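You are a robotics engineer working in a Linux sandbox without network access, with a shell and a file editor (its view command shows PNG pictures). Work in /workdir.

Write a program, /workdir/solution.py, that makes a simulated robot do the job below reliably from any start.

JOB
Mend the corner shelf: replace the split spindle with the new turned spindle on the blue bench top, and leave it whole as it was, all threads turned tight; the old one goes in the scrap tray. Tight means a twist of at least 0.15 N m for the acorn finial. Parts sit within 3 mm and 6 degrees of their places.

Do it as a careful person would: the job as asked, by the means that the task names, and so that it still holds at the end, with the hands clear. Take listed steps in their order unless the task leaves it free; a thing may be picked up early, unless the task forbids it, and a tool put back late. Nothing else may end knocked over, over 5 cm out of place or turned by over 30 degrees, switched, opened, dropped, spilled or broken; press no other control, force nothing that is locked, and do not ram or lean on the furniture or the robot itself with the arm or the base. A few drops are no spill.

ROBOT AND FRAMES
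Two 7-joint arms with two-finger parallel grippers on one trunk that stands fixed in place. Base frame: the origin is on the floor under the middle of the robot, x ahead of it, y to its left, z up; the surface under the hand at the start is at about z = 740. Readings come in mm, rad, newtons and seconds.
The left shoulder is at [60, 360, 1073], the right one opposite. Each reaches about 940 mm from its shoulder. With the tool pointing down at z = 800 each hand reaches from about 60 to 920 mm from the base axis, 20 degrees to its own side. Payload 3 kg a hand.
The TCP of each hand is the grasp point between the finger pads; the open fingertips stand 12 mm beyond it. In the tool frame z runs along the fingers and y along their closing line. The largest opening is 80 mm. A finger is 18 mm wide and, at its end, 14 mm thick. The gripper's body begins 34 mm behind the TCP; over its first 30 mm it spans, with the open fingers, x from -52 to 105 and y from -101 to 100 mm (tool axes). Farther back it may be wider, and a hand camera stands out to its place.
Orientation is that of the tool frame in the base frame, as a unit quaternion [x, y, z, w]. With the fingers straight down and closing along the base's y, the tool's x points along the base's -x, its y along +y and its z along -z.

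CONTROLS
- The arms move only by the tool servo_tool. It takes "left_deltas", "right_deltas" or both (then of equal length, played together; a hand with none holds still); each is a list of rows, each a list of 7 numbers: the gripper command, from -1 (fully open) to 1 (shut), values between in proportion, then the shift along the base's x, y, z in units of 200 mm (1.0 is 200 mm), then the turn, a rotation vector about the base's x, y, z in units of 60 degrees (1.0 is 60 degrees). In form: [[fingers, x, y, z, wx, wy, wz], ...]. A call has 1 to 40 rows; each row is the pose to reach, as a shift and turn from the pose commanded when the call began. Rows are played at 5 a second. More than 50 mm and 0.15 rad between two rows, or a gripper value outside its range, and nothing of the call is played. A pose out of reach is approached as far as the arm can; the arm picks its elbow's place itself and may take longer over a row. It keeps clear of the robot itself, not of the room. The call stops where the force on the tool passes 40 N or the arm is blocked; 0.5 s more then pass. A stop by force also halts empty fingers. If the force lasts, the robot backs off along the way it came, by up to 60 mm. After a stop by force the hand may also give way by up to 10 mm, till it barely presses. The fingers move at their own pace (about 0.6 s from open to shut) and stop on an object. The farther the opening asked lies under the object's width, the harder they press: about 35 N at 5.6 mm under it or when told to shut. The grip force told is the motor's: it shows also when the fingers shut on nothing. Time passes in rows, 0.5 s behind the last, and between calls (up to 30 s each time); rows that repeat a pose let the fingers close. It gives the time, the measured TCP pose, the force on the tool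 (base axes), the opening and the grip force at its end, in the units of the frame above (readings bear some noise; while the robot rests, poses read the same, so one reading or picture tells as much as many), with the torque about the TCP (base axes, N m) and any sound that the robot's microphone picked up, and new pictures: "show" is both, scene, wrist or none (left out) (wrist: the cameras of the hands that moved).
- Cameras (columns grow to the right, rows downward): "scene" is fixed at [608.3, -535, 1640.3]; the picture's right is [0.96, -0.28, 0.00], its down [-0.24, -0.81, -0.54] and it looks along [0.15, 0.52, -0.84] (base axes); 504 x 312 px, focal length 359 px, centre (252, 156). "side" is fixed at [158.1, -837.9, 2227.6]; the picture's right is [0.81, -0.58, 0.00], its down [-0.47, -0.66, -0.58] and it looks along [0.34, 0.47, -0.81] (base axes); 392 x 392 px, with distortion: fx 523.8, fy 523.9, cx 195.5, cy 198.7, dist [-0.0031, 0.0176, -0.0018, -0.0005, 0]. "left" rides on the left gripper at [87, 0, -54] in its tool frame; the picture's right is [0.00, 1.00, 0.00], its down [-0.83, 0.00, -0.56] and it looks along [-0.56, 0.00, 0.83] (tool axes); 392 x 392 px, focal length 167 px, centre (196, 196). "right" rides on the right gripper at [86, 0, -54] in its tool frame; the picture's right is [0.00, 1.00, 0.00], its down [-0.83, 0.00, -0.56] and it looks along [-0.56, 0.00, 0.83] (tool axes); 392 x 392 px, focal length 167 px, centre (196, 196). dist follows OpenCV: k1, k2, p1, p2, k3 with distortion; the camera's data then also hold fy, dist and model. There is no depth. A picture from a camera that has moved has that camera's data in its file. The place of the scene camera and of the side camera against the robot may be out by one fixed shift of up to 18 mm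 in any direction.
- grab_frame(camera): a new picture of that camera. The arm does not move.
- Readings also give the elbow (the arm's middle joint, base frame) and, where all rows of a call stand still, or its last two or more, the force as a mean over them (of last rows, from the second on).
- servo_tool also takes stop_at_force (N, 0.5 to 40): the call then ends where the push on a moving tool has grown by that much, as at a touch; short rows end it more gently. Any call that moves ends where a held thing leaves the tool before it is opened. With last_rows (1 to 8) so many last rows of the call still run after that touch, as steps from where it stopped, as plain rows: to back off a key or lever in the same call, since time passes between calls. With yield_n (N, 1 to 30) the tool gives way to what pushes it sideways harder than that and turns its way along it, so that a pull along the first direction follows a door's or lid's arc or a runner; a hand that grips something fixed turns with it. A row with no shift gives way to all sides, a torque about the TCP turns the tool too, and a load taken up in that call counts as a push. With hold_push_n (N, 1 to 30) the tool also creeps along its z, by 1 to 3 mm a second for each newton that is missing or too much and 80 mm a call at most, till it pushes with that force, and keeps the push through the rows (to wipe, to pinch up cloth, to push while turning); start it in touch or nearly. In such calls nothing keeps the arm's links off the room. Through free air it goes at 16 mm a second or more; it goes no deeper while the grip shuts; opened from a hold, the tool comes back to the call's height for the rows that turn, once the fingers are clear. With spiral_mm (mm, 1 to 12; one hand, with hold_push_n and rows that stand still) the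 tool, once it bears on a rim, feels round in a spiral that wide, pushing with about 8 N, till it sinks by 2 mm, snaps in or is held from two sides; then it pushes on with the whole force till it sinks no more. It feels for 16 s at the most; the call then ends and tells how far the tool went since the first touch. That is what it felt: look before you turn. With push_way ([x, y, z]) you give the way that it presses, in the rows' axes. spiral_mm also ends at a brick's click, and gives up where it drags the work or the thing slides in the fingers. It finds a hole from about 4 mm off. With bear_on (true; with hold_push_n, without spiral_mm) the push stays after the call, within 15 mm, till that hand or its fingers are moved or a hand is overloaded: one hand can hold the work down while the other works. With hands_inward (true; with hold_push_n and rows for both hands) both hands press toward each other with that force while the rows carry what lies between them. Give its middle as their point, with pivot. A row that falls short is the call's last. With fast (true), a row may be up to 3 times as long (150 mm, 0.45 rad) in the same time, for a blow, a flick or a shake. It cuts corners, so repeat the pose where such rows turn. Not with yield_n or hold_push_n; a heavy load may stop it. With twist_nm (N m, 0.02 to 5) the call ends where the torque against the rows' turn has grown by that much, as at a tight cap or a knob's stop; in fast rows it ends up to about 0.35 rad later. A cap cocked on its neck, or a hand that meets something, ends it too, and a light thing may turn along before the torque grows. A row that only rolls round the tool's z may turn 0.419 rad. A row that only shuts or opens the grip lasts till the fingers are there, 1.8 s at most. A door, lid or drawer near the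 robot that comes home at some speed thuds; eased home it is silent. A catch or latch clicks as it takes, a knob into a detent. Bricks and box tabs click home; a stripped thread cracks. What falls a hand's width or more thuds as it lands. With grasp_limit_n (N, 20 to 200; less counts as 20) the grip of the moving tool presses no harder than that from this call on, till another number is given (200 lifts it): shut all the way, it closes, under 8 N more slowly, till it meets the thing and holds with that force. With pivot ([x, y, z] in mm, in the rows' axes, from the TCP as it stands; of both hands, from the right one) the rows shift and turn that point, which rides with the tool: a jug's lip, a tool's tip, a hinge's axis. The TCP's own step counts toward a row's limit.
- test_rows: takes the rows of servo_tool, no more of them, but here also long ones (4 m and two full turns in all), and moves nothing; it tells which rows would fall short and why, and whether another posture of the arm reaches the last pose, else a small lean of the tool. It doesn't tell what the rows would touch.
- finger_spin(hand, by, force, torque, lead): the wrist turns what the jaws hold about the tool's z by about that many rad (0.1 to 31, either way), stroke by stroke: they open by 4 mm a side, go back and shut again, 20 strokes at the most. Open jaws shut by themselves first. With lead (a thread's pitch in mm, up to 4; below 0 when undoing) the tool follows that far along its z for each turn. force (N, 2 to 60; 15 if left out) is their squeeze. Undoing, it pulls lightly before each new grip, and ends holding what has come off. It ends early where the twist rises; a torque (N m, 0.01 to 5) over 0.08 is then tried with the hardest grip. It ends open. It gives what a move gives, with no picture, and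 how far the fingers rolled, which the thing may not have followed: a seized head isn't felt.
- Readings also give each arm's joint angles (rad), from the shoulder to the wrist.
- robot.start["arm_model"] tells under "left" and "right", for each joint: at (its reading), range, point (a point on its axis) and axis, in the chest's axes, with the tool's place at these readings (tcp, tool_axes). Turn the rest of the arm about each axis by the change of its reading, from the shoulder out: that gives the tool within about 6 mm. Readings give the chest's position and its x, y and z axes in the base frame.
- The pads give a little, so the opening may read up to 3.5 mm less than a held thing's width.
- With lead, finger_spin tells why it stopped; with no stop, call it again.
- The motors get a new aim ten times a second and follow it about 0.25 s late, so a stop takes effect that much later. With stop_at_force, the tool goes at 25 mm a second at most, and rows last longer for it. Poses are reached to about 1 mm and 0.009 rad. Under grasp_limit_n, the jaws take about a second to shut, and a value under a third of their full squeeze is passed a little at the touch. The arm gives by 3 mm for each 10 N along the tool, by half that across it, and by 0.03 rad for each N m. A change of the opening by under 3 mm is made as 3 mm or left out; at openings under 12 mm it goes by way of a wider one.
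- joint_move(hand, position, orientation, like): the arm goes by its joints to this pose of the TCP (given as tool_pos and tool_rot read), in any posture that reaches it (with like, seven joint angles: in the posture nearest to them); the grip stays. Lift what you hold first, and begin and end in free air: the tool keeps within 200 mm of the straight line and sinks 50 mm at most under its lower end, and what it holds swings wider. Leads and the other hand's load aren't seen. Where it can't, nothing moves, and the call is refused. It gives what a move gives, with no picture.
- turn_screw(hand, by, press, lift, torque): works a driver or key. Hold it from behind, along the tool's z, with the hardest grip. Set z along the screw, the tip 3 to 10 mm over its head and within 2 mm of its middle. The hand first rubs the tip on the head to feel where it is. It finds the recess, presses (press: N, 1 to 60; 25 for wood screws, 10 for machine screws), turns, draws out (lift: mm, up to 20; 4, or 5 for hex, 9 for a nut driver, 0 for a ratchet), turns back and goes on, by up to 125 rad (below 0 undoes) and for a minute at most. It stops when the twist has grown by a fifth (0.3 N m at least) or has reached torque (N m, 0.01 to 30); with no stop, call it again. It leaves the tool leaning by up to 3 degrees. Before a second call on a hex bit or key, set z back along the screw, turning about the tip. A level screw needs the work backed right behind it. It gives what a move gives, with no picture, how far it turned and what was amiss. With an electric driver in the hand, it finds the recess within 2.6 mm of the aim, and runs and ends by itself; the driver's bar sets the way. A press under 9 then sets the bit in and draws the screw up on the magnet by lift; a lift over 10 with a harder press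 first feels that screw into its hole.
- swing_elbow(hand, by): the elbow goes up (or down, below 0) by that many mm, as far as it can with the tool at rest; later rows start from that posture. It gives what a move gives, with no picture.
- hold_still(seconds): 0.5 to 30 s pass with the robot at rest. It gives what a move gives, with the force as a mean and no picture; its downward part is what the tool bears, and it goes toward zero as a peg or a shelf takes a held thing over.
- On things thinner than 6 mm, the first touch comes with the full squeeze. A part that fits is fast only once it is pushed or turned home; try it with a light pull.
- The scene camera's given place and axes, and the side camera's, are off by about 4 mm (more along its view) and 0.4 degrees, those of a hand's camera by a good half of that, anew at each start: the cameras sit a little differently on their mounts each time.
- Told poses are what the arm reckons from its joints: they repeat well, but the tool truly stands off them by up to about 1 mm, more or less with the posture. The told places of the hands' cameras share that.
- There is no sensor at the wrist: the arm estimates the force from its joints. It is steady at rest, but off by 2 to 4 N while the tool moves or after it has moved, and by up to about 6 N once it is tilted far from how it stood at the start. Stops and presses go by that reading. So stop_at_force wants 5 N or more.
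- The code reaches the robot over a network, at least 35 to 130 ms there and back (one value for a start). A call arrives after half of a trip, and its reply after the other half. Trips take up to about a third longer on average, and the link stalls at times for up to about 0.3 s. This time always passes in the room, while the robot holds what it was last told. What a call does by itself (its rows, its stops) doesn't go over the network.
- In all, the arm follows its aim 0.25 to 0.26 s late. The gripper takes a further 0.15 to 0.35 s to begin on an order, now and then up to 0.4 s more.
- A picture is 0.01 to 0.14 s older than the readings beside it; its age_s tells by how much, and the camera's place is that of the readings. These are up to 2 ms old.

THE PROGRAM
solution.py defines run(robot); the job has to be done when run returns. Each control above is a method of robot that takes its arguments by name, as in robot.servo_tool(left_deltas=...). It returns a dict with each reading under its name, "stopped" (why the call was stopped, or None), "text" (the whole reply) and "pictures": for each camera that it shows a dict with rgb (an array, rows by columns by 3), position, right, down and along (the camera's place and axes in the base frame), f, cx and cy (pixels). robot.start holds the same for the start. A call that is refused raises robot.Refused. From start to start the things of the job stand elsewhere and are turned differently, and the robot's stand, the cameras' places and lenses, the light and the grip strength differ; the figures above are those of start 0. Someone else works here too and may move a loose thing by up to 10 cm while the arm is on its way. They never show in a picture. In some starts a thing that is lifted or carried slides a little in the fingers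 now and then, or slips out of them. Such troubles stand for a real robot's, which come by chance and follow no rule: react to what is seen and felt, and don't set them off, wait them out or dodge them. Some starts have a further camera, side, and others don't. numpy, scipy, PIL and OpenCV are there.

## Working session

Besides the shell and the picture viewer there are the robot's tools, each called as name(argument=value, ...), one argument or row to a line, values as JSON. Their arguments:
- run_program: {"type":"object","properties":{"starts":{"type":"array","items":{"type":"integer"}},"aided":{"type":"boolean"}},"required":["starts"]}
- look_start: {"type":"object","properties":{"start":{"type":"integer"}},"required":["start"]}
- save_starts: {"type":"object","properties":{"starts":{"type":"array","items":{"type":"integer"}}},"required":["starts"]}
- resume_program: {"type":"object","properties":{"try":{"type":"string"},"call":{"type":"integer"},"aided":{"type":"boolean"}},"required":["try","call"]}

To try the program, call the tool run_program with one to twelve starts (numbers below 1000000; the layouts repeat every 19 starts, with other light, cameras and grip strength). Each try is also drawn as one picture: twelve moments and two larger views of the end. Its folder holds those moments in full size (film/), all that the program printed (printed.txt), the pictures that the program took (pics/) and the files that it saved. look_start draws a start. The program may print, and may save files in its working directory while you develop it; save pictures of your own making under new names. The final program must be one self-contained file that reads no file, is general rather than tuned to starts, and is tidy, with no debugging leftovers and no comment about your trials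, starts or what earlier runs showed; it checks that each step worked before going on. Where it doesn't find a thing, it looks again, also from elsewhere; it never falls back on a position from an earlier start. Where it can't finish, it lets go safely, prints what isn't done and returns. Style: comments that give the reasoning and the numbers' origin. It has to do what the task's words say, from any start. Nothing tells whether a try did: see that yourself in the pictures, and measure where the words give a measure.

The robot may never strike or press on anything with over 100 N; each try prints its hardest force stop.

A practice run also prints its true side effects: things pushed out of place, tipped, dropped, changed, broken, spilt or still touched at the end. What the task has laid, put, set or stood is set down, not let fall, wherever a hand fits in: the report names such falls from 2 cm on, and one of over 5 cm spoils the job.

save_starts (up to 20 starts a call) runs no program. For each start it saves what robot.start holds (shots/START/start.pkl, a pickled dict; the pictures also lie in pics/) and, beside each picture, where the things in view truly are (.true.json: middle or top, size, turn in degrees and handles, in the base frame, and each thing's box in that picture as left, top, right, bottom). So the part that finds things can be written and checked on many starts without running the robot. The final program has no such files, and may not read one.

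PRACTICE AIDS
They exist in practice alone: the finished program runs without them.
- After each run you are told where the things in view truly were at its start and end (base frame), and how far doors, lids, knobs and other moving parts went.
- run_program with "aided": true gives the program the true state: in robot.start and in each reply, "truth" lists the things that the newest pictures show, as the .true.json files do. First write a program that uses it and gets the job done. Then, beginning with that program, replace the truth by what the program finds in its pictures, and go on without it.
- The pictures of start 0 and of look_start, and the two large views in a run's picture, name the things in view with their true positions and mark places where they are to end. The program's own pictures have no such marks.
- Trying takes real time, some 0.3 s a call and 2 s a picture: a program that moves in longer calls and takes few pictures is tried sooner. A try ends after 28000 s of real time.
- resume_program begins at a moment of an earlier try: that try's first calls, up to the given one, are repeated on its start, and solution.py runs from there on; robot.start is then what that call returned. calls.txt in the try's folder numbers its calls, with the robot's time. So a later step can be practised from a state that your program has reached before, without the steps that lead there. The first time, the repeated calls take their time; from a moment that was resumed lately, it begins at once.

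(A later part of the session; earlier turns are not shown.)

```bash
cd /workdir && sed -n 1,420p src/d_job.py
```

```text
# ------------------------------------------------------------------- the job
YAWS = np.radians(np.arange(0, 360, 10))
TIPPING = -0.82             # the lean at which the back of the hand all but touches the bench
STOOPING = 0.55             # the lean at which its camera does
LAYING = -0.61              # the lean at which its back clears the tray's rim
TIGHT = 0.15                # N m, as the job asks
CELL = 5.0
XS, YS = np.arange(150, 1100, CELL), np.arange(-900, 600, CELL)
# Spots to look at that between them show all the bench in reach.
OUTLOOKS = list(np.array([(620, -150), (620, 200), (500, -480), (400, -150), (780, -400)]))
SCRAP, SLIDE_BACK = "put the split spindle in the tray", "leave the shelf where it stood"


def on_chart(cells, points):
    indices = [(points[..., 0] - XS[0]) / CELL, (points[..., 1] - YS[0]) / CELL]
    return map_coordinates(cells, indices, order=0, mode="nearest")


def largest_patch(cells):
    _, labels = cv2.connectedComponents(cells.astype(np.uint8), connectivity=4)
    return (labels == np.bincount(labels[cells > 0], minlength=1).argmax()).astype(np.uint8)


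def outline_of(cells, gap):
    return spaced(cv2.convexHull(np.argwhere(cells))[:, 0] * CELL + [XS[0], YS[0]], gap)[0]


def distance(points, spots):
    """The least distance in plan."""
    return cKDTree(points[:, :2]).query(spots)[0].min()


def low_hold(part, spine, along, yaw, lean):
    """A hold on a fallen part, with the fingers' lowest corner 2 mm over what it lies on."""
    _, width, height, rounding = part.core
    depth = rounding + width * abs(spine[2, 1]) + height * abs(spine[2, 2])
    corner = 12 * np.cos(lean) + 9 * abs(np.sin(lean))      # a finger ends 12 mm past the TCP and is 18 mm wide
    return raised(tool_pose(moved(spine, (along, 0, 0)), yaw, lean), corner + 2 - depth)


def holds(part, frame):
    """The holds to carry a part that stands at frame, or else to bring it a step nearer to standing.

    A lying part is taken by its neck with the hand leaning far back; leaning forward then stands it on
    its foot. A rail that was stood on end so is taken again from its top side and laid down the same way.
    """
    spine = frame @ part.spine
    if not isinstance(part, Rail):
        if frame[2, 2] > 0.9:
            return [tool_pose(moved(frame, (0, 0, part.hold)), yaw) for yaw in YAWS]
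    elif frame[2, 2] > 0.9:         # 6 mm off its middle, the camera sees a stud hole
        return [frame @ pose(yaw=yaw) @ tool_pose((-6, 0, part.hold), 0) for yaw in (0, np.pi)]
    elif spine[2, 0] > 0.9:
        return [spine @ low_hold(part, pose(), part.neck, 0, TIPPING)]
    return [low_hold(part, spine, part.neck, heading(spine[:, 0]), TIPPING)]


def makeshift_holds(part):
    """Any holds that get a part out of a tight spot."""
    spine = part.pose @ part.spine
    yaws = [heading(spine[:, 0]) + yaw for yaw in YAWS
            if abs(np.cos(yaw)) > 0.9 or abs(spine[2, 0]) > 0.7 or isinstance(part, Finial)]
    stations = np.linspace(-1, 1, part.neck // 4 | 1) * part.neck * 1.35
    grips = list(itertools.product(stations, yaws))
    if isinstance(part, Spindle):
        grips += [(0, heading(spine[:, 0]) + yaw) for yaw in (-np.pi / 2, np.pi / 2)]
    return [low_hold(part, spine, *grip, lean) for grip in grips for lean in (0, -0.4, 0.4, -0.75)]


def opening_for(part, tool):
    """A part that is taken by its ends needs the fingers wider apart."""
    across = abs(tool[:3, 1] @ (part.pose @ part.spine)[:3, 0])
    return min(80, max(part.width + PLAY, (across > 0.5) * 2 * (part.core[0] * across + part.core[3] + 8)))


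class Job:
    def __init__(self, robot):
        self.robot, self.hand, self.idle = robot, Hand(robot, "right"), Hand(robot, "left")
        self.shelf, self.block = Thing("shelf", BOARD, BOARD_FACE), Thing("block", BLOCK, BLOCK_FACE)
        self.tray = Thing("tray", TRAY)
        self.spindles = [Spindle("spindle", SPINDLE, self.shelf, pose(*xy, BOARD_TOP - TENON)) for xy in SOCKETS]
        self.new, self.old = Spindle("new spindle", SPINDLE, self.block, BLOCK_HOLES[0]), None
        self.new.fitted = False
        self.rails = [Rail("lower rail", LOWER_RAIL, self.shelf, pose(SPAN / 2, 0, RAIL_SEAT), RAIL_FACE),
                      Rail("upper rail", UPPER_RAIL, self.shelf, pose(0, SPAN / 2, RAIL_SEAT, np.pi / 2), RAIL_FACE)]
        self.finials = [Finial(f"{name} finial", FINIAL, self.shelf, pose(*xy, RAIL_TOP))
                        for name, xy in zip(("first", "corner", "third"), POSTS)]
        self.things = [self.shelf, self.block, self.tray, self.new] + self.spindles + self.rails + self.finials
        self.bare = np.full((len(XS), len(YS)), -1)     # 1 for bare bench, 0 for anything else, -1 where unseen
        self.room = np.zeros(self.bare.shape)           # how far it is to anything but bare bench
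        self.leaflet = self.rim = NO_POINTS
        self.blocked = []                               # poses that the hand couldn't get down to
        self.dragged = np.zeros(2)

    # ---- knowing where things are
    def scene(self, root):
        """The pieces of a thing and its parts, in its own frame, and all other pieces in the room's."""
        body = root.shape + [piece for t in self.things if t.base is root for piece in placed(t.shape, t.place)]
        others = [t for t in self.things if root not in (t, t.root)]
        held = pieces_of(t for t in others if t.base is self.hand)
        return body, pieces_of(t for t in others if t.base is not self.hand) + [(HIDDEN, points) for _, points in held]

    def obstacles(self, but=()):
        standing = [t for t in self.things if t.base is not self.hand and t not in but]
        return np.vstack([bulk(standing), self.leaflet, self.rim])

    def look_from(self, tool):
        """A picture from that pose, or from as near to it as the arm's reach and the leaflet allow."""
        tool = self.hand.nearest(tool)
        sheet = self.leaflet[self.leaflet[:, 2] > tool[2, 3]]
        for _ in range(20):
            if distance(sheet, [tool[:2, 3]]) < 125:
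                tool = self.hand.nearest(pose(-10) @ tool)
        with suppress(NoRoom):
            self.travel(self.aloft(tool))
        return self.hand.look()

    def look_down(self, spot, height, turn=0.0):
        """A picture with a spot of the bench near its middle; the camera sits 87 mm back, 54 mm up and looks ahead."""
        yaw = heading(spot - self.hand.shoulder[:2]) + turn
        return self.look_from(pose(*spot, BENCH, yaw) @ tool_pose((87 - 0.55 * (height + 54), 0, height), 0))

    def seek(self, thing):
        """Look for the shelf, the block or the tray from high up: where it last was, then all over the bench."""
        body, others = self.scene(thing)
        spots = [] if thing.place is None else [middle(placed(body, thing.place))]
        for turn, spot in itertools.product((0, 0.8), spots + OUTLOOKS):
            for _ in range(2):          # a find at the picture's side is checked in the middle of another
                picture = self.look_down(spot, 400, turn)
                place, match = search(body, picture, spot, others)
                if match < PLAUSIBLE:
                    break
                aimed, spot = spot, middle(placed(body, place))
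                if np.linalg.norm(spot - aimed) < 80:
                    thing.place = place
                    return picture
        raise Failed(f"the {thing.name} can't be found")

    def ground(self):
        """A function that gives the least height for points: the bench's, the board's or, past the rim, sky-high."""
        heights = np.full(self.bare.shape, 1e4)
        for points, height in ((self.rim, BENCH), (moved(self.shelf.pose, BOARD_FACE), BENCH + BOARD_TOP)):
            cells = np.round((points[:, 1::-1] - [YS[0], XS[0]]) / CELL).astype(np.int32)
            cv2.fillConvexPoly(heights, cv2.convexHull(cells), height)
        return partial(on_chart, cv2.erode(heights, np.ones((3, 3), np.uint8)))

    def look_round(self, spot, height):
        """Pictures of a spot from four sides. What falls may shift other things, so those near it are placed afresh."""
        turns = np.radians([-90, 0, 90, 180])[::1 if self.hand.polar(self.hand.pose)[3] < 0 else -1]
        pictures = [self.look_down(spot, height, turn) for turn in turns]
        for thing in self.things:
            if not thing.base and not thing.lost and np.linalg.norm(middle(pieces_of([thing])) - spot) < 250:
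                body, others = self.scene(thing)
                place, match = fit(body, thing.pose, pictures, others)
                if match > SURE:
                    thing.place = place
        for picture in pictures:
            self.chart(picture)
        return pictures

    def find(self, part):
        """Hunt for a part: closely round where it last was, then from high up, then all over the bench."""
        part.lose("is lost")
        self.hand.go(self.aloft(self.hand.pose), 25)
        self.hand.fingers(80)
        berths = [(self.shelf, part.seat)] + [(self.block, hole) for hole in BLOCK_HOLES if isinstance(part, Spindle)]
        last = (part.pose @ part.spine)[:2, 3]
        for spot, height in [(last, 150)] + [(spot, 330) for spot in [last] + OUTLOOKS]:
            place = part.pose
            for _ in range(3):
                pictures = self.look_round(spot, height)
                likely = [place] + [base.pose @ berth for base, berth in berths]
                place, match = hunt(part, pictures, spot, height, self.scene(part)[1], self.ground(), likely)
                if match < PLAUSIBLE:
                    break
                aimed, spot = spot, (place @ part.spine)[:2, 3]
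                if height == 150 and np.linalg.norm(spot - aimed) < 70:
                    part.place, part.lost = place, False
                    for base, berth in berths:      # it may have dropped straight back in
                        off = inv(base.pose @ berth) @ place
                        if np.linalg.norm(off[:3, 3] * [1, 1, 0.3]) < 3 and off[2, 2] > 0.995:
                            part.base, part.place = base, berth if off[2, 3] < 2 else berth @ off
                    return
                height = 150
        raise Failed(f"the {part.name} can't be found")

    def chart(self, picture):
        """Note where the picture shows bare bench, and so where its rim, 35 mm high, runs.

        What known things cover counts as bare till it is seen: they are kept track of.
        """
        known = cv2.dilate(picture.draw(pieces_of(self.things)), np.ones((9, 9), np.uint8))
        covered = picture.from_above(known, XS, YS, BENCH) > 0
        bench = picture.from_above(cv2.medianBlur(picture.bench, 5), XS, YS, BENCH, unseen=-100)
        self.bare[covered & (self.bare < 0)] = 1
        self.bare = np.where(covered | (bench < 0), self.bare, bench > 0.5)
        top = largest_patch(self.bare > 0)      # the floor beyond the rim has the same colour
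        self.room = CELL * cv2.distanceTransform(top, cv2.DIST_L2, 5)
        self.rim = np.array([(x, y, BENCH + z) for x, y in outline_of(top, 10) for z in (15, 35)])

    def survey(self):
        self.idle.retire()
        pictures = [self.seek(thing) for thing in (self.shelf, self.tray, self.block)]
        for picture in pictures + [self.look_down(np.array([440, -440]), 400)]:
            self.chart(picture)
        # All else on the bench is the leaflet behind the work, 270 mm high and leaning back by 20 degrees.
        strange = (self.bare == 0) & (self.ground()(np.dstack(np.meshgrid(XS, YS, indexing="ij"))) == BENCH)
        strange = cv2.morphologyEx(strange.astype(np.uint8), cv2.MORPH_OPEN, np.ones((7, 7), np.uint8))
        if strange.any():
            foot = outline_of(largest_patch(strange), 15)
            self.leaflet = np.array([(x + 0.36 * z, y, BENCH + z) for x, y in foot for z in range(0, 280, 20)])

    def measure_shelf(self):
        """Look at both rows from both sides. The first such views also show where the camera truly sits on the hand."""
        hand = self.hand
        views = [((SPAN / 2, 30, 152), -np.pi / 2), ((30, SPAN / 2, 152), np.pi),
                 ((SPAN / 2, 10, 170), np.pi / 2), ((10, SPAN / 2, 170), 0)]
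        views = sorted((self.shelf.pose @ tool_pose(*view) for view in views), key=lambda view: hand.polar(view)[3],
                       reverse=bool(hand.polar(hand.pose)[3] > 0))
        self.put_away()
        hand.go(self.aloft(hand.pose), 25)
        hand.fingers(80)
        pictures = [self.look_from(view) for view in views]
        body, others = self.scene(self.shelf)
        mount = hand.mount.copy()
        place, match = fit(body, self.shelf.pose, pictures, others, calibrate=not hand.calibrated)
        if match < (0.5 if hand.calibrated else 0.65):      # later on, a loose rail may lie on it
            hand.mount[:] = mount
            self.seek(self.shelf)
            raise Failed("the views of the shelf don't agree")
        self.shelf.place, hand.calibrated = place, True
        return pictures

    def find_split(self):
        self.make_room()
        pictures = self.measure_shelf()
        above = pieces_of(self.rails + self.finials)
        marks = [max(blemish(picture, spindle.pose, above) for picture in pictures) for spindle in self.spindles]
        if max(marks) <= 2 * sorted(marks)[-2]:
            raise Failed("no spindle stands out as split")
        self.old = self.spindles.pop(np.argmax(marks))
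        self.old.name, self.new.seat = "split spindle", self.old.seat
        self.spindles.append(self.new)

    def check_load(self, picture):
        """Measure how the load sits in the fingers, as it may have slid; gives the match."""
        hand, part = self.hand, self.hand.load
        others = self.scene(part)[1]
        x, _, z, _ = (part.place @ part.spine)[:, 0]
        axes = hand.pose @ pose(pitch=np.arctan2(x, z))     # z along the part, y from pad to pad
        rail = isinstance(part, Rail)
        freedom = np.array([2, 1, 2, 0.005, 0.05, 0] if rail else [0.3, 1, 2, 0, 0.015, 0])
        found, match = fit(part.shape, part.pose, [picture], others, freedom / 2, axes, reaches=(4, 4, 3, 2.5))
        if match < 0.8:
            for along, down in itertools.product((-4, 0, 4) if rail else [0], range(-4, 13, 2)):
                start = raised(axes @ pose(z=along) @ inv(axes) @ part.pose, -down)
                other, better = fit(part.shape, start, [picture], others, freedom, axes)
                better -= 0.02 * gap(other @ part.spine, part.pose @ part.spine)    # a slide needs good evidence
                if better > match:
                    found, match = other, better
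        if match > 0.55:
            part.place = inv(hand.pose) @ found
        return match

    # ---- getting about
    def aloft(self, tool):
        """The pose, raised till the fingertips, the camera and the load pass 12 mm over everything."""
        low, load = [(0, 0, 12), (97, 0, -45)], self.hand.load
        if load:        # it may yet slide down as far as the fingertips
            low = np.vstack([low, points_of(placed(load.shape, load.place)) + (0, 0, 14)])
        tops = points_of(pieces_of(t for t in self.things if t is not load))[:, 2]
        return raised(tool, max(0, tops.max(initial=BENCH) + 12 - moved(tool, low)[:, 2].min()))

    def route(self, near, far):
        """The poses that a load passes between one near the shelf and one farther off, where it is turned.

        The way avoids the shelf's inner corner, which the hand can't reach into: small parts go
        round the outside of the gallery, rails along their own line.
        """
        def stop(spot):
            reach, bearing, _, _, _ = hand.polar(shelf @ pose(*spot))
            _, begun, z, roll, lean = hand.polar(near)
            return hand.from_polar(reach, bearing, max(z, far[2, 3]), np.clip(roll + begun - bearing, -2.7, 2.7), lean)

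        def cost(spots):
            line = np.vstack([np.linspace(a, b, 40) for a, b in zip([first, *spots], [*spots, last])])
            inside = (line.min(1) > 5 - out) * (1 - ramp(np.linalg.norm(line, axis=1), 170, 220))
            return np.linalg.norm(np.diff(line, axis=0), axis=1) @ (1 + 20 * inside[1:]) + 30 * len(spots)
        hand, shelf, out = self.hand, self.shelf.pose, 0 if isinstance(self.hand.load, Rail) else 20
        first, last = (moved(inv(shelf), tool[:3, 3])[:2] for tool in (near, far))
        spots = {(x, -out)[::way] for x in (-out, SPAN / 2, SPAN + 25) for way in (1, -1)} | {(185, 185)}
        spots = [s for s in sorted(spots) if hand.spare_reach(stop(s)) > 0 and clearance(stop(s), 30, self.leaflet) > 8]
        way = min((way for count in range(4) for way in itertools.permutations(spots, count)), key=cost)
        return [stop(spot) for spot in way] + [hand.within(stop(last), 690)] * bool(twist(near, far) > 0.5)

    def travel(self, target):
        """Go up, across and down."""
        hand = self.hand
        start, end = self.aloft(hand.pose), self.aloft(target)
        hand.go(start, 25)
        if hand.load and gap(start, end) > 30:
            centre = self.shelf.pose @ pose(60, 60)
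            leaving = gap(start, centre) < gap(end, centre)
            for stop in self.route(start, end) if leaving else self.route(end, start)[::-1]:
                hand.go(stop)
        hand.go(end)
        hand.go(target, 25)

    def merit(self, tool, opening, points):
        """Above 0 if the hand can come down to a pose; higher with room round it, reach to spare and a short way."""
        hand = self.hand
        reach = hand.spare_reach(tool)
        if sum(gap(tool, other) < 15 and twist(tool, other) < 0.3 for other in self.blocked) > 1:
            return 0
        near = points[np.linalg.norm(points - tool[:3, 3], axis=1) < 220]
        room = reach > 0 and min(clearance(raised(tool, height), opening, near) for height in (0, 25, 50))
        roll = abs(hand.polar(tool)[3] - hand.polar(hand.pose)[3])
        way = twist(tool, hand.pose) / 2 + roll + min(np.hypot(*(tool - hand.pose)[:2, 3]), 10) / 20
        return (room > 0.4) * (20 + min(room, 10) + min(reach, 24) / 4 - way)

    def best(self, tools, opening=None, part=None):
        """The pose of most merit, with the fingers that far open, or as far as the part needs."""
        tools = [self.hand.from_polar(*self.hand.polar(tool)) for tool in tools]    # this levels the jaws
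        points = self.obstacles()
        merits = [self.merit(tool, opening or opening_for(part, tool), points) for tool in tools]
        if not any(merits):
            raise NoRoom("the hand has no room or reach for that")
        return tools[np.argmax(merits)]

    def approach(self, thing, plan, height, marks=()):
        """Come to hover height over plan(), a pose that depends on where the thing is; gives that pose.

        Someone may have moved the thing, so it is looked at from a safe height first, then from close by.
        """
        hand = self.hand
        least = 0.6 if thing.root in (self.tray, self.shelf) else SURE      # one shines, the other is full of shadows
        for tries in range(8):
            hover = raised(plan(), height)
            if tries and np.hypot(*(hover - hand.pose)[:2, 3]) < 10 and twist(hover, hand.pose) < 0.2:
                hand.go(hover, 25)
            else:
                self.travel(self.aloft(hover))
            picture, root = hand.look(), thing.root
            body, others = self.scene(root)
            place, match = fit(body, root.pose, [picture], others, calibrate=not hand.calibrated)
            if isinstance(hand.load, Rail):     # it hides its own row, so the shelf was measured beforehand
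                if match < PLAUSIBLE or gap(place, root.pose) > 5:
                    raise Failed("the shelf isn't where it was")
            elif match >= least:
                root.place = place
                for mark in placed(marks, place):
                    root.place = pinpoint(mark, picture) @ place
            elif least > PLAUSIBLE or not isinstance(root, Part):   # a part just found on the board may show poorly
                (self.find if isinstance(root, Part) else self.seek)(root)
                least = PLAUSIBLE
                continue
            if hand.load:
                self.check_load(picture)
            aim = plan()
            if gap(raised(aim, height), hand.pose) < 5 and twist(aim, hand.pose) < 0.05:
                return aim
        raise Failed(f"the {thing.name} can't be made out")

    def straddle(self, thing, plan):
        """Bring the open fingers down round a thing."""
        hand = self.hand
        target = self.approach(thing, plan, 48)
        hand.fingers(opening_for(thing, target) if isinstance(thing, Part) else Rail.width + PLAY)
        hand.go(raised(target, 48))
        if hand.feel_down(target[2, 3]) > target[2, 3] + 4:
            self.blocked.append(target)
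            raise Failed(f"the fingers met something on their way to the {thing.name}")
        hand.settle(target)

    # ---- taking and putting
    def pick(self, part):
        def plan():
            tools = holds(part, part.pose)
            if isinstance(part, Rail) and part.pose[2, 2] > 0.9:        # the same hold has to reach the shelf
                fittings = holds(part, self.shelf.pose @ part.seat)
                tools = [tool for tool, fitting in zip(tools, fittings) if self.hand.spare_reach(fitting) > 5]
            try:
                return self.best(tools, part=part)
            except NoRoom:
                return self.best(makeshift_holds(part), part=part)
        # A loose rail that is moved along its length at the last moment still gets caught, but in the wrong place.
        least = SURE * (isinstance(part, Rail) and not part.base and not part.lost)
        if part.lost:
            self.find(part)
        try:
            plan()
        except NoRoom:
            self.unblock(part)
        if part.threaded and part.base is self.shelf:       # a finial that only rests on its stud's tip lifts off
            self.unscrew(part)
        else:
            self.straddle(part, plan)
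        self.lift(part, least)

    def unblock(self, part):
        """Make way to a fallen part: move as few other parts as will do, or slide the shelf off, or else push it."""
        def clear(tool, points):
            return self.merit(tool, opening_for(part, tool), points)
        loose = {t: bulk([t]) for t in self.things if isinstance(t, Part) and t is not part}
        fixed, around = self.obstacles(loose), self.obstacles([*loose, self.shelf])
        tools = [tool for tool in makeshift_holds(part) if clear(tool, around)]
        ways = [[t for t in loose if not clear(tool, loose[t])] for tool in tools if clear(tool, fixed)]
        if ways:
            for blocker in min(ways, key=len):
                self.take_off(blocker)
        elif tools and self.ground()((part.pose @ part.spine)[None, :3, 3]) == BENCH:
            self.make_room(bulk([part]))
        else:
            self.shove(part)
        self.find(part)

    def shove(self, part):
        """Push a fallen part by one end, with the shut fingers 2 mm over the ground, to where it has most room."""
        hand, spine, points = self.hand, part.pose @ part.spine, self.obstacles([part])
        half, floor = moved(inv(spine), bulk([part]))[:, 0].max(), self.ground()(spine[None, :3, 3])[0]
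```

```bash
cd /workdir && sed -n 420,812p src/d_job.py
```

```text
        half, floor = moved(inv(spine), bulk([part]))[:, 0].max(), self.ground()(spine[None, :3, 3])[0]
        pushes = []
        for end, turn, side, way in itertools.product((1, -1), np.radians(range(-40, 41, 10)), (-7, 0, 7), (1, -1)):
            line = pose(*moved(spine, (-end * half, 0, 0))[:2], floor, heading(end * spine[:, 0]) + turn)
            path = [line @ tool_pose((x, side, 14), way * np.pi / 2) for x in range(-24, 60, 16)]
            if all(self.merit(tool, 0, points) for tool in path):
                room = distance(points[points[:, 2] > floor + 5], moved(line, [(56 + half, 0, 0)])[:, :2])
                pushes.append((min(room, 45) - 20 * abs(turn) - abs(side), path))     # a glancing push slips off
        if not pushes:
            raise NoRoom(f"the hand can't get at the {part.name}")
        start, *path = max(pushes, key=lambda push: push[0])[1]
        self.travel(raised(start, 48))
        hand.fingers(0)
        if hand.feel_down(start[2, 3]) < start[2, 3] + 4:
            hand.play([(0, (tool - start)[:3, 3], (0, 0, 0)) for tool in path], stop_at_force=10)
        else:
            self.blocked.append(start)

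    def lift(self, part, least):
        """Draw a part straight up, slowly while studs or a socket guide it.

        The shelf has to stay behind, and the part has to show in the fingers with at least that match.
        """
        hand, shelf = self.hand, self.shelf
        place = inv(shelf.pose) @ part.pose
        hand.take(part)
        hand.go(raised(hand.pose, 12), 5)
        picture = hand.look()
        if gap(place, part.seat) < 10:
            body, others = self.scene(shelf)
            found, match = fit(body, raised(shelf.pose, 3), [picture], others, ANYHOW * [1, 1, 2, 0.2, 0.2, 0.2])
            if match > 0.5 and ((found - shelf.pose) @ place)[2, 3] > 9:    # one view tells height only roughly
                hand.go(raised(hand.pose, -12), 3)
                hand.let_go()
                part.base, part.place, part.threaded = shelf, place, isinstance(part, Finial)
                raise Failed(f"the {part.name} still holds on to the shelf")
        if self.check_load(picture) < least:
            self.set_down(raised(hand.pose, -12))
            raise part.lose("doesn't sit in the fingers as it should")
        hand.go(raised(hand.pose, 20), 8)

    def resting_lean(self):
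        """The lean at which to put the load down: upright if the hold allows, else on end or as it lay."""
        hand, part = self.hand, self.hand.load
        x, y, z, _ = part.place[:, 2]
        if abs(y) < 0.5 and z < -0.55:
            return min(np.arctan2(-x, -z), STOOPING)
        x, _, z, _ = (part.place @ part.spine)[:, 0]
        if isinstance(part, Rail) and z < -0.55:
            return np.arctan2(-x, -z)
        lean = hand.polar(hand.pose)[4]
        ahead, _, up = tool_pose((0, 0, 0), 0, lean)[:3, :3] @ (x, 0, z)
        return np.clip(lean - ahead * up, TIPPING, STOOPING)

    def free_spots(self, lean):
        """Poses of the hand that put its load on bare bench, the best first."""
        hand, part, points = self.hand, self.hand.load, self.obstacles()
        frame = tool_pose((0, 0, 0), 0, lean) @ part.place
        held = points_of(placed(part.shape, frame))
        grid = np.array([spot for spot in itertools.product(XS[::5], YS[::5], YAWS[::3])
                         if 380 < np.hypot(*(hand.shoulder[:2] - spot[:2])) < 690])
        spots, ways = grid[:, :2], np.column_stack([np.cos(grid[:, 2]), np.sin(grid[:, 2])])
        feet = spots[:, None] + ways[:, None] * np.linspace(held[:, 0].min() + 7, held[:, 0].max() - 7, 12)[:, None]
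        # Open fingers reach 45 mm out; the palm 107 mm, and it comes down to 46 mm over the bench.
        spare = np.min([on_chart(self.room, feet).min(1) - 45, cKDTree(points[:, :2]).query(feet)[0].min(1) - 60,
                        cKDTree(points[points[:, 2] > BENCH + 42, :2]).query(spots)[0] - 125], axis=0)
        # The way should be short, but what isn't upright yet may roll or topple, and wants more room.
        way = np.linalg.norm(spots - middle(pieces_of([self.shelf])), axis=1)
        order = np.argsort(way - 20 * np.minimum(spare, 50) * (frame[2, 2] < 0.99), kind="stable")
        return [tool_pose((x, y, BENCH - held[:, 2].min()), yaw, lean) for x, y, yaw in grid[order[spare[order] > 0]]]

    def park(self):
        """Put the load on a spot where it can be taken again, and that a last look shows to be bare."""
        hand, part, points = self.hand, self.hand.load, self.obstacles()

        def easy(tool):
            return hand.spare_reach(tool) > 50 and self.merit(tool, part.width + PLAY, points)
        for _ in range(4):
            lean = self.resting_lean()
            spots = (tool for tool in self.free_spots(lean)
                     if easy(tool) and any(map(easy, holds(part, tool @ part.place))))
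            target = self.best(itertools.islice(spots, 8), part.width + PLAY)
            self.travel(self.aloft(target))
            picture = hand.look()
            self.check_load(picture)
            self.chart(picture)
            if any(np.allclose(target[:2], spot[:2]) for spot in self.free_spots(lean)):
                target = tool_pose(target[:3, 3], yaw_of(target), self.resting_lean())
                foot = points_of(placed(part.shape, target @ part.place))[:, 2].min()
                return self.set_down(raised(target, BENCH - foot))
        raise Failed(f"there is no free spot for the {part.name}")

    def set_down(self, target):
        """Lower the load till it touches, and let go. It may hang lower than thought, by the fingertips' length."""
        hand, part = self.hand, self.hand.load
        hand.go(raised(target, min(20, gap(hand.pose, target))), 20)
        if hand.feel_down(target[2, 3] - 1.5, 2) > target[2, 3] + 15:
            raise Failed(f"something is in the way of the {part.name}")
        hand.let_go()
        if part.place[2, 2] > 0.9:      # what is nearly upright rocks on to its foot
            part.place = pose(*moved(part.place, (0, 0, part.hold)), yaw_of(part.place))
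        part.place = raised(part.place, BENCH - bulk([part])[:, 2].min())

    def insert(self, base, seat, depth):
        """Lower a spindle into its socket, or a rail over its studs and tenons; these guide it for depth mm."""
        hand, part = self.hand, self.hand.load

        def plan():
            frame = base.pose @ seat
            frames = [frame] if isinstance(part, Rail) else [pose(*frame[:3, 3], yaw) for yaw in YAWS]
            return self.best([f @ inv(part.place) for f in frames], part.width + PLAY)
        for _ in range(2):
            target = self.approach(base, plan, depth + 8, placed(SOCKET * isinstance(part, Spindle), seat))
            hand.settle(raised(target, depth + 8))
            caught = np.inf
            while 3.5 < (height := hand.feel_down(target[2, 3] - 2, 2, tries=1) - target[2, 3]) < caught - 3:
                caught = height         # on a rim, a stud, a tenon or the half lap's shoulder
                hand.wiggle()
            if height <= 3.5:
                hand.let_go()
                part.base, part.place = base, seat
                return
            hand.go(raised(hand.pose, depth + 8 - height), 5)
        raise Failed(f"the {part.name} doesn't go home")

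    def put_away(self):
        """A spindle stands only in a hole: one of the block's or, at a pinch, its own socket."""
        part = self.hand.load
        holes = [hole for hole in BLOCK_HOLES if all(t.place is not hole for t in self.things)]
        if isinstance(part, Spindle) and part.place[2, 2] < -0.55 and holes:
            self.insert(self.block, holes[0], TENON)
        elif isinstance(part, Spindle) and -0.98 < part.place[2, 2] < -0.55:
            self.insert(self.shelf, part.seat, TENON)
        elif part:
            self.park()

    def fetch(self, part):
        """Get a part upright into the hand; a fallen one is put down and taken anew till it is."""
        for _ in range(6):
            if self.hand.load is part and part.place[2, 2] < -0.98 and abs(part.place[0, 3]) < 15:
                return
            self.put_away()
            self.pick(part)
        raise Failed(f"the {part.name} can't be stood up")

    # ---- moving the whole shelf
    def make_room(self, avoid=None):
        """Slide the shelf, as little as will do, to where the hand can work on it; with avoid, 50 mm away from it."""
        def slack(shift):
            posts = moved(self.shelf.pose, [(*xy, 0) for xy in POSTS])[:, :2] + shift
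            reaches = np.linalg.norm(posts - self.hand.shoulder[:2], axis=1)
            slacks = [765 - reaches.max(), reaches.min() - 335, distance(sheet, posts) - 118]
            if avoid is not None:
                slacks.append(distance(avoid, outline + shift) - distance(avoid, outline) - 40)
            return min(slacks)
        # Turning a finial swings the camera round at 107 mm, 150 mm over the bench.
        sheet = self.leaflet[self.leaflet[:, 2] > BENCH + 130]
        outline = moved(self.shelf.pose, BOARD[0][1])[:, :2]
        if slack(np.zeros(2)) >= 0:
            return
        self.put_away()
        others = np.vstack([points_of(self.scene(self.shelf)[1]), self.leaflet])
        berth = min(20, distance(others, outline) - 1)
        for shift in sorted(itertools.product(range(-200, 201, 5), repeat=2), key=np.linalg.norm):
            if slack(shift) >= 10:
                swept = np.vstack([outline + share * np.array(shift) for share in np.linspace(0.2, 1, 5)])
                if distance(others, swept) >= berth and on_chart(self.room, swept).min() > 0:
                    return self.drag(np.array(shift, float))
        self.seek(self.shelf)
        raise Failed("there is no place to slide the shelf to")

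    def drag(self, shift):
        """Slide the shelf by a rail, held where the palm and the camera fit between the finials, or else by a post."""
        def plan():
            tools = [rail.pose @ pose(yaw=yaw) @ tool_pose((28, 0, rail.hold), 0)
                     for rail in self.rails if rail.base is self.shelf for yaw in (0, np.pi)]
            tools = tools or [self.shelf.pose @ tool_pose((*xy, RAIL_SEAT), yaw) for xy in POSTS for yaw in YAWS]
            return self.best([tool for tool in tools if hand.spare_reach(pose(*shift) @ tool) > 0], opening)
        hand, opening = self.hand, Rail.width + PLAY
        self.straddle(self.shelf, plan)
        if not hand.grip(22, Rail.width):
            raise Failed("the shelf isn't between the fingers")
        hand.go(pose(*shift) @ hand.pose, 6)
        self.shelf.place = pose(*shift) @ self.shelf.place
        self.dragged += shift
        hand.fingers(opening)

    def slide_back(self):
        if self.dragged.any():
            self.drag(-self.dragged)

    # ---- taking apart
    def wound(self, frame, way):
        """The hold on a finial that stands at frame, with the wrist wound back for a stroke that way."""
        distance, bearing, z, _, _ = self.hand.polar(raised(frame, Finial.hold))
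        return self.hand.from_polar(distance, bearing, z, -way * STROKE / 2, 0)

    def unscrew(self, finial):
        """Turn a finial up to its stud's tip, 1 mm to the turn; the thread lets go a turn before that."""
        hand = self.hand
        self.straddle(finial, lambda: self.wound(finial.pose, 1))
        hand.roll_to_end(1)
        if not hand.grip(finial.width, finial.width):
            raise finial.lose("isn't between the fingers")
        finial.fitted, rise = False, STROKE / (2 * np.pi)
        count = max(2, round((STUD_TOP - finial.place[2, 3]) / rise))
        for k in range(count):
            hand.stroke(1, 20 if k else 200, keep=k == count - 1)
            finial.place = raised(finial.place, rise)

    def covering(self, part):
        """The parts that hold a part on the shelf, topmost first."""
        stack = self.finials + self.rails[::-1] + [part]
        return [t for t in stack[:stack.index(part)] if t.base is self.shelf and not isinstance(part, Finial)]

    def take_off(self, part):
        for part in self.covering(part) * (part.base is self.shelf) + [part]:
            self.make_room()
            self.fetch(part)
            self.put_away()

    def in_tray(self, picture):
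        """Whether the picture shows wood on the tray's floor; a spindle covers 900 square mm."""
        floor = moved(self.tray.pose, [(x, y, 10) for x in range(-64, 65, 2) for y in range(-44, 45, 2)])
        return 4 * picture.read(picture.wood * ~picture.hidden, picture.project(floor)).sum() > 300

    def lay_in_tray(self):
        """The hand can't lean far in the tray, so the spindle's foot is set on its floor and the rest is laid over."""
        def plan():
            return self.best([pose(*self.tray.pose[:3, 3], yaw) @ tool_pose((x, 0, 33), 0, LAYING)
                              for yaw in YAWS for x in (16, 26)], Spindle.width + PLAY)
        hand = self.hand
        end = self.approach(self.tray, plan, 100)
        length = self.old.place[2, 3]
        foot = pose(*end[:2, 3], BENCH + 6, yaw_of(end)) @ pose(-np.sqrt(length ** 2 - 27 ** 2))
        arc = [foot @ tool_pose((length * np.sin(a), 0, length * np.cos(a)), 0, LAYING)
               for a in np.linspace(-LAYING, np.arccos(27 / length), 8)]
        hand.go(raised(arc[0], 8), 20)
        now = hand.pose
        hand.play([(0, (p - now)[:3, 3], (0, 0, 0)) for p in arc], grasp_limit_n=20, stop_at_force=15)
        hand.let_go()
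        hand.go(raised(hand.pose, 100), 25)
        if not self.in_tray(hand.look()):
            raise self.old.lose("doesn't show in the tray")

    def scrap(self):
        if not (self.old.lost and self.in_tray(self.look_down(self.tray.pose[:2, 3], 250))):
            self.make_room()
            self.fetch(self.old)
            self.lay_in_tray()
        self.things.remove(self.old)

    # ---- putting together
    def unfitted(self):
        return [part for part in self.spindles + self.rails + self.finials if not part.fitted]

    def put_on(self, part):
        for other in self.covering(part):
            self.take_off(other)
        self.make_room()
        if isinstance(part, Rail) and not part.lost:
            self.inspect()
        if part is self.unfitted()[0] and not (isinstance(part, Finial) and part.base is self.shelf):
            self.fetch(part)
        if part is not self.unfitted()[0]:      # others are missing, or had to come off to get at it
            return self.put_away()
        if isinstance(part, Spindle):
            self.insert(self.shelf, part.seat, TENON)
        elif isinstance(part, Rail):
            self.seat_rail(part)
        else:
            self.screw_on(part)
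        part.fitted = True

    def seat_rail(self, rail):
        """Put a rail on, then press on it with the fingertips, whose height tells that it is home."""
        hand = self.hand
        self.insert(self.shelf, rail.seat, STUD_TOP - RAIL_SEAT)
        home = BENCH + RAIL_TOP + 12
        hand.go(raised(hand.pose, 26), 15)
        hand.fingers(0)
        height = hand.feel_down(home - 3, 2) - home
        hand.go(raised(hand.pose, 10), 10)      # the fingers mustn't scrape over it when they open
        if height > 2.5:
            raise rail.lose("doesn't sit down on its posts")

    def screw_on(self, finial):
        def plan():
            seat = self.shelf.pose @ finial.seat
            tool = self.wound(seat, -1)
            return pose(*(seat - tool @ finial.place)[:3, 3]) @ tool
        hand = self.hand
        if finial.base is self.shelf:
            self.straddle(finial, lambda: self.wound(finial.pose, -1))
            finial.threaded = True
        else:
            # From any lower, the stud's tip would mirror the finial and be hard to see.
            target = self.approach(self.shelf, plan, 48, placed(STUD, finial.seat))
            hand.go(raised(target, 22), 10)
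            hand.settle(raised(target, 22))
            hand.roll_to_end(-1)
            hand.feel_down(target[2, 3] + STUD_TOP - RAIL_TOP - 1.5, 2)
            hand.unload()
            finial.base, finial.place, finial.threaded = self.shelf, finial.seat, True
            # Six quick strokes stay half a turn short of the seat; the rest is felt for.
            for _ in range(6):
                hand.stroke(-1, 20)
        self.tighten(finial)
        finial.place = finial.seat
        self.check_seated(finial)

    def tighten(self, finial):
        """Turn till the wrist feels 0.2 N m. That reading may be 0.1 N m out, so three nips follow."""
        hand = self.hand
        if not hand.grip(finial.width, finial.width):
            raise finial.lose("isn't on its stud")
        for _ in range(4):
            if hand.call("finger_spin", hand=hand.side, by=12, force=15, torque=0.2, lead=1):
                break
        hand.fingers(finial.width + PLAY)
        if np.mean([hand.nip() for _ in range(3)]) < TIGHT:
            raise Failed(f"the {finial.name} doesn't get tight")

    def check_seated(self, finial):
        """A finial that is tight well over its rail has jammed, and comes off again."""
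        picture, others = self.hand.look(), self.scene(finial)[1]
        freedom = np.array([0.5, 0.5, 3, 0, 0, 0])
        finds = [fit(finial.shape, raised(finial.pose, height), [picture], others, freedom) for height in (0, 5)]
        found, match = max(finds, key=lambda find: find[1])
        height = (found - finial.pose)[2, 3]
        if match > SURE and height > 3:
            finial.place = raised(finial.seat, height)
            self.pick(finial)
            raise Failed(f"the {finial.name} jammed {height:.0f} mm over its seat")

    def inspect(self):
        """See that every fitted part is in its place. Parts look alike, so only one at a time counts as lost."""
        pictures = self.measure_shelf()
        for part in (part for part in self.spindles + self.rails + self.finials if part.fitted):
            others = self.scene(part)[1]
            _, match = fit(part.shape, part.pose, pictures, others, ON_BENCH / 8, reaches=(3, 2.5))
            # In a rail's shadow little of a spindle's outline may show, but its colour still does.
            if match < PLAUSIBLE and filled(pieces_of([part]), pictures, others) < 0.75:
                print(part.lose("is missing from the shelf"))
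                return

    def steps(self):
        yield "find the shelf, the new spindle and the tray", self.survey
        yield "tell which spindle is split", self.find_split
        while parts := self.covering(self.old):
            yield f"take off the {parts[0].name}", partial(self.take_off, parts[0])
        yield SCRAP, self.scrap
        for _ in range(20):
            if parts := self.unfitted():
                yield f"fit the {parts[0].name}", partial(self.put_on, parts[0])
                if not self.unfitted():
                    yield "look the shelf over", self.inspect
        yield SLIDE_BACK, self.slide_back

    def attempt(self, what, step):
        """Each step starts from how things stand, so it can simply be tried again."""
        for _ in range(6):
            try:
                if not self.hand.load and not self.hand.opening:
                    self.hand.let_go()
                if abs(self.hand.reading("joint angles")[2]) > 1.2:     # the first and third joints have wound up
                    self.retire()
                step()
                return True
            except (Failed, self.robot.Refused) as trouble:
                print(f"Trying to {what}: {trouble}")
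        return False

    def release(self):
        """Lower the load on to whatever is under it."""
        self.hand.feel_down(BENCH + 14)
        self.hand.let_go()

    def retire(self):
        self.travel(tool_pose((540, -360, 1140), 0))
        self.hand.retire()


def run(robot):
    job = Job(robot)
    failed = next((what for what, step in job.steps() if not job.attempt(what, step)), None)
    if not job.attempt("put away what the hand holds", job.put_away):
        job.attempt("let go", job.release)
    job.attempt("clear the hand away", job.retire)
    undone = [failed] * bool(failed) + [SCRAP] * (job.old in [None, *job.things])
    undone += [f"fit the {part.name}" for part in [job.new, *job.unfitted()] if not part.fitted]
    undone += [SLIDE_BACK] * bool(job.dragged.any())
    print("Not done: " + "; ".join(dict.fromkeys(undone)) if undone else "The shelf is mended.")
```

```bash
cd /workdir && cat src/c_hand.py
```

```text
# -------------------------------------------------------------------- moving
ROLL_ROW = 0.415            # a row that only rolls may turn 0.419
STROKE = 5.39               # 13 such rows; the wrist's whole range is 5.72
PLAY = 22                   # how much wider than a thing the fingers open for it


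def tool_pose(point, yaw, lean=0.0):
    """Fingers down, the camera looking along yaw; a lean above 0 lowers the camera's side."""
    return pose(*point, yaw, np.pi - lean)


class Hand:
    """One arm. Every move is asked for from the measured pose, so repeating it corrects it."""

    def __init__(self, robot, side):
        self.robot, self.side, self.reply = robot, side, robot.start
        mirror = 1 if side == "right" else -1
        self.shoulder = np.array([60, -360 * mirror, 1073.0])
        self.mid_roll = 0.785 * mirror      # the yaw off the arm's direction with the wrist mid-range
        self.mount, self.calibrated = np.zeros(6), False
        self.opening = 80.0
        self.load = None

    def reading(self, name):
        return self.reply[f"{self.side}_{name}"]

    @property
    def pose(self):
        result = pose(*self.reading("tool_pos"))
        result[:3, :3] = Rotation.from_quat(self.reading("tool_rot")).as_matrix()
        return result

    def look(self):
        shot = self.robot.grab_frame(camera=self.side)["pictures"][self.side]
        return Picture(shot, self.pose, self.reading("grip_width"), self.mount)

    def polar(self, tool):
        """Distance, bearing, height, wrist roll and lean: paths straight in these stay within reach."""
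        x, y, _ = tool[:3, 3] - self.shoulder
        bearing = np.arctan2(y, x)
        return np.array([np.hypot(x, y), bearing, tool[2, 3], wrapped(yaw_of(tool) - bearing - self.mid_roll),
                         np.arctan2(-tool[2, 0], -tool[2, 2])])

    def from_polar(self, distance, bearing, z, roll, lean):
        x, y = self.shoulder[:2] + distance * np.array([np.cos(bearing), np.sin(bearing)])
        return tool_pose((x, y, z), bearing + self.mid_roll + roll, lean)

    def nearest(self, tool):
        """The nearest pose in easy reach, for looking."""
        far = np.sqrt(760 ** 2 - (tool[2, 3] + 210 - self.shoulder[2]) ** 2)
        return self.from_polar(*np.clip(self.polar(tool), [350, -2, 0, -2.6, -1], [far, 2, 2000, 2.6, 1]))

    def stretch(self, tool):
        """From shoulder to wrist, 719 mm at most. By the arm's model, the wrist is 207 mm behind the TCP, 88 mm off."""
        x, y, z = moved(inv(tool), self.shoulder)
        return np.hypot(np.hypot(x, y) - 88, z + 207)

    def within(self, tool, stretch):
        """The pose, drawn in towards the shoulder till it takes no more than that stretch."""
        for _ in range(3):
            tool = self.from_polar(*self.polar(tool) - [max(0, self.stretch(tool) - stretch), 0, 0, 0, 0])
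        return tool

    def spare_reach(self, tool):
        """How far a pose is from the arm's limits; a hundredth of a radian of roll counts as 1 mm."""
        _, _, _, roll, lean = self.polar(tool)
        folded = np.hypot(*(moved(tool, (0, 0, -207)) - self.shoulder)[:2])
        return min(708 - self.stretch(tool), folded - 310, 100 * (2.8 - roll), 100 * (roll + 2.8 - 1.8 * max(lean, 0)))

    def call(self, control, **arguments):
        self.reply = getattr(self.robot, control)(**arguments)
        stopped = self.reply["stopped"] or ""
        if self.load and ("left the tool" in stopped or self.reading("grip_width") < 5):
            raise self.unload().lose("slipped out of the fingers")
        return stopped

    def play(self, rows, **options):
        """Play rows of (opening, shift, turn); tells whether they were stopped."""
        deltas = [[1 - opening / 40, *(np.array(shift) / 200).tolist(), *(np.array(turn) / np.radians(60)).tolist()]
                  for opening, shift, turn in rows]
        self.opening = rows[-1][0]
        return self.call("servo_tool", **{f"{self.side}_deltas": deltas}, **options)

    def fingers(self, opening, squeeze=200):
        self.play([(opening, (0, 0, 0), (0, 0, 0))], grasp_limit_n=squeeze)

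    def move(self, target, step):
        """Head for a pose, step mm to a row, for at most half a turn."""
        now = self.pose
        start, end = self.polar(now), self.polar(target)
        change = end - start
        length = np.linalg.norm(change[:3] * [1, max(start[0], end[0]), 1])
        count = int(max(length / step, (abs(change[1] + change[3]) + abs(change[4])) / 0.135)) + 1
        limit = max(700, self.stretch(now), self.stretch(target))
        for count in itertools.count(count):
            path = [self.within(self.from_polar(*p), limit) for p in np.linspace(start, end, count + 1)[1:]] + [target]
            if max(map(gap, [now] + path, path)) < 48:
                break
        # A load may slide down, or slip out and get under the fingers, so it is lowered by feel.
        guard = {"stop_at_force": 15} if self.load and -change[2] > max(0.9 * length, 10) else {}
        if self.play([(self.opening, (p - now)[:3, 3], Rotation.from_matrix((p @ inv(now))[:3, :3]).as_rotvec())
                      for p in path[:22]], **guard):
            raise Failed(f"the {self.side} hand was stopped on its way to {np.round(target[:3, 3])}")

    def go(self, target, step=40.0):
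        """Go to a pose through what should be free air."""
        for _ in range(6):
            if gap(self.pose, target) < 2.5 and twist(self.pose, target) < 0.03:
                return
            self.move(target, step)
        raise NoRoom(f"the {self.side} hand can't get to {np.round(target[:3, 3])}")

    def retire(self):
        """Go to rest by the joints, which unwinds them; coming from straight ahead keeps the elbow in."""
        for x, z in ((540, 1140), (370, 1200)):
            if self.call("joint_move", hand=self.side, position=[x, self.shoulder[1], z], orientation=[0, 1, 0, 0],
                         like=[0, -0.5, 0, 2.3, 0, 1.2, 0]):
                raise Failed(f"the {self.side} arm can't get to its rest")

    def settle(self, target):
        """Close the last millimetre, which the joints' friction leaves."""
        for _ in range(3):
            if np.hypot(*(self.pose - target)[:2, 3]) > 0.3 or twist(self.pose, target) > 0.005:
                self.move(target, 5)

    def feel_down(self, z, step=5.0, tries=4):
        """Sink to a height or till something is touched; gives the height reached.

        The force reading wanders by a few newtons, so a stop counts only if another try gets no deeper.
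        """
        for _ in range(tries):
            before = self.pose[2, 3]
            count = min(39, int(abs(before - z) / step) + 1)
            rows = [(self.opening, (0, 0, dz), (0, 0, 0)) for dz in np.linspace(0, z - before, count + 1)[1:]]
            stopped = self.play(rows, stop_at_force=6)
            if not stopped or self.pose[2, 3] < z + 4 or before - self.pose[2, 3] < 1:
                break
        return self.pose[2, 3]

    def wiggle(self):
        """Circle and swivel, so that each hole that is up to 3 mm off passes over its pin.

        Sinking by 4 mm meanwhile presses with 13 N at most, as the arm gives by 3 mm for 10 N.
        """
        shares = np.linspace(0, 1, 41)[1:]
        sizes, angles = np.sin(np.pi * shares), 10 * np.pi * shares
        rows = [(0, (3 * size * np.cos(a), 3 * size * np.sin(a), -4 * share), (0, 0, 0.015 * size * np.sin(0.45 * a)))
                for share, size, a in zip(shares, sizes, angles)]
        self.play(rows, stop_at_force=25)

    def roll(self, by):
        turns = np.linspace(0, by, int(abs(by) / ROLL_ROW) + 2)[1:]
        self.play([(self.opening, (0, 0, 0), (0, 0, turn)) for turn in turns])

    def unwinding(self):
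        """The roll that would bring the wrist to the middle of its range."""
        return self.reading("joint angles")[6] * np.sign(self.mid_roll) + self.mid_roll

    def roll_to_end(self, way):
        """Wind the wrist back so that a whole stroke is free; way is 1 for anticlockwise from above."""
        self.roll(self.unwinding() - way * STROKE / 2)

    def stroke(self, way, squeeze, keep=False):
        """Grip, turn by a stroke while following the 1 mm thread, and unless keep, let go and wind back."""
        rise = way * STROKE / (2 * np.pi)
        shares = np.linspace(0, 1, 14)
        rows = [(0, (0, 0, rise * s), (0, 0, way * STROKE * s)) for s in [*shares, 1]]
        if not keep:
            rows += [(36, (0, 0, rise), (0, 0, way * STROKE * s)) for s in shares[::-1]]
        if self.play(rows, grasp_limit_n=squeeze):
            raise Failed("a finial can't be turned")

    def nip(self):
        """Tighten by some 0.06 N m; gives the twist, as the fall in the wrist's reading when the fingers open.

        At this squeeze the pads slip at about 0.25 N m, which spares the thread. Slipping pads roll a thing
        out from between them, so the turn is short, and each grip lies across the one before.
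        """
        opening = self.opening
        self.roll(np.copysign(np.pi / 2, self.unwinding()))
        self.fingers(0, 28)
        self.play([(0, (0, 0, 0), (0, 0, -turn)) for turn in (0.05, 0.1, 0.15)])
        held = self.reading("wrist_torque")[2]
        self.fingers(opening)
        return held - self.reading("wrist_torque")[2]

    def grip(self, least, most):
        """Shut the fingers; tells whether they hold something that thick. The pads give by up to 3.5 mm."""
        opening = self.opening
        self.fingers(0)
        if least - 4 < self.reading("grip_width") < most + 2:
            return True
        self.fingers(max(opening, least + 10))
        return False

    def take(self, part):
        """Grip a part and count it as the load. The jaws square and centre it."""
        spine = inv(self.pose) @ part.pose @ part.spine
        along, side, up = spine[:3, :3].T
        if isinstance(part, Rail):
            face, least = (side, 24) if abs(side[1]) > abs(up[1]) else (up, 18)
        else:
            face, least = unit([0, 1, 0] - along[1] * along), part.width
        # A fallen part may be caught askew, by a thin place or by its ends.
        if not (self.grip(least, least) if part.base else self.grip(9, 76)):
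            raise part.lose("isn't between the fingers")
        pivot = pose(*spine[:3, 3] - (spine[:3, 3] @ along) * along)
        square = np.cross(face * np.sign(face[1]), (0, 1, 0)) * (self.reading("grip_width") < least + 2)
        square = unit(square) * np.arcsin(min(1, np.linalg.norm(square)))
        part.place = pivot @ nudge(np.r_[0, -pivot[1, 3], 0, square]) @ inv(pivot) @ spine @ inv(part.spine)
        self.load, part.base, part.fitted, part.threaded = part, self, False, False

    def unload(self):
        part, self.load = self.load, None
        part.base, part.place = None, part.pose
        return part

    def let_go(self):
        if self.load:
            self.unload()
        self.fingers(min(80, self.reading("grip_width") + PLAY))


def clearance(tool, opening, points):
    """The least distance between points and the hand, as boxes measured on the other hand's pictures of it."""
    inner, outer = opening / 2, opening / 2 + 19
    boxes = np.array([[(-10, inner, -36), (10, outer, 12)], [(-10, -outer, -36), (10, -inner, 12)],     # fingers
                      [(-21, -102, -60), (21, 102, -36)], [(-32, -102, -150), (32, 102, -60)],          # palm
                      [(-54, -17, -100), (106, 17, -45)], [(-50, -50, -260), (50, 50, -100)]])          # camera, wrist
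    local = moved(inv(tool), points)[:, None]
    return np.linalg.norm(np.maximum(0, np.maximum(boxes[:, 0] - local, local - boxes[:, 1])), axis=2).min(initial=100)
```

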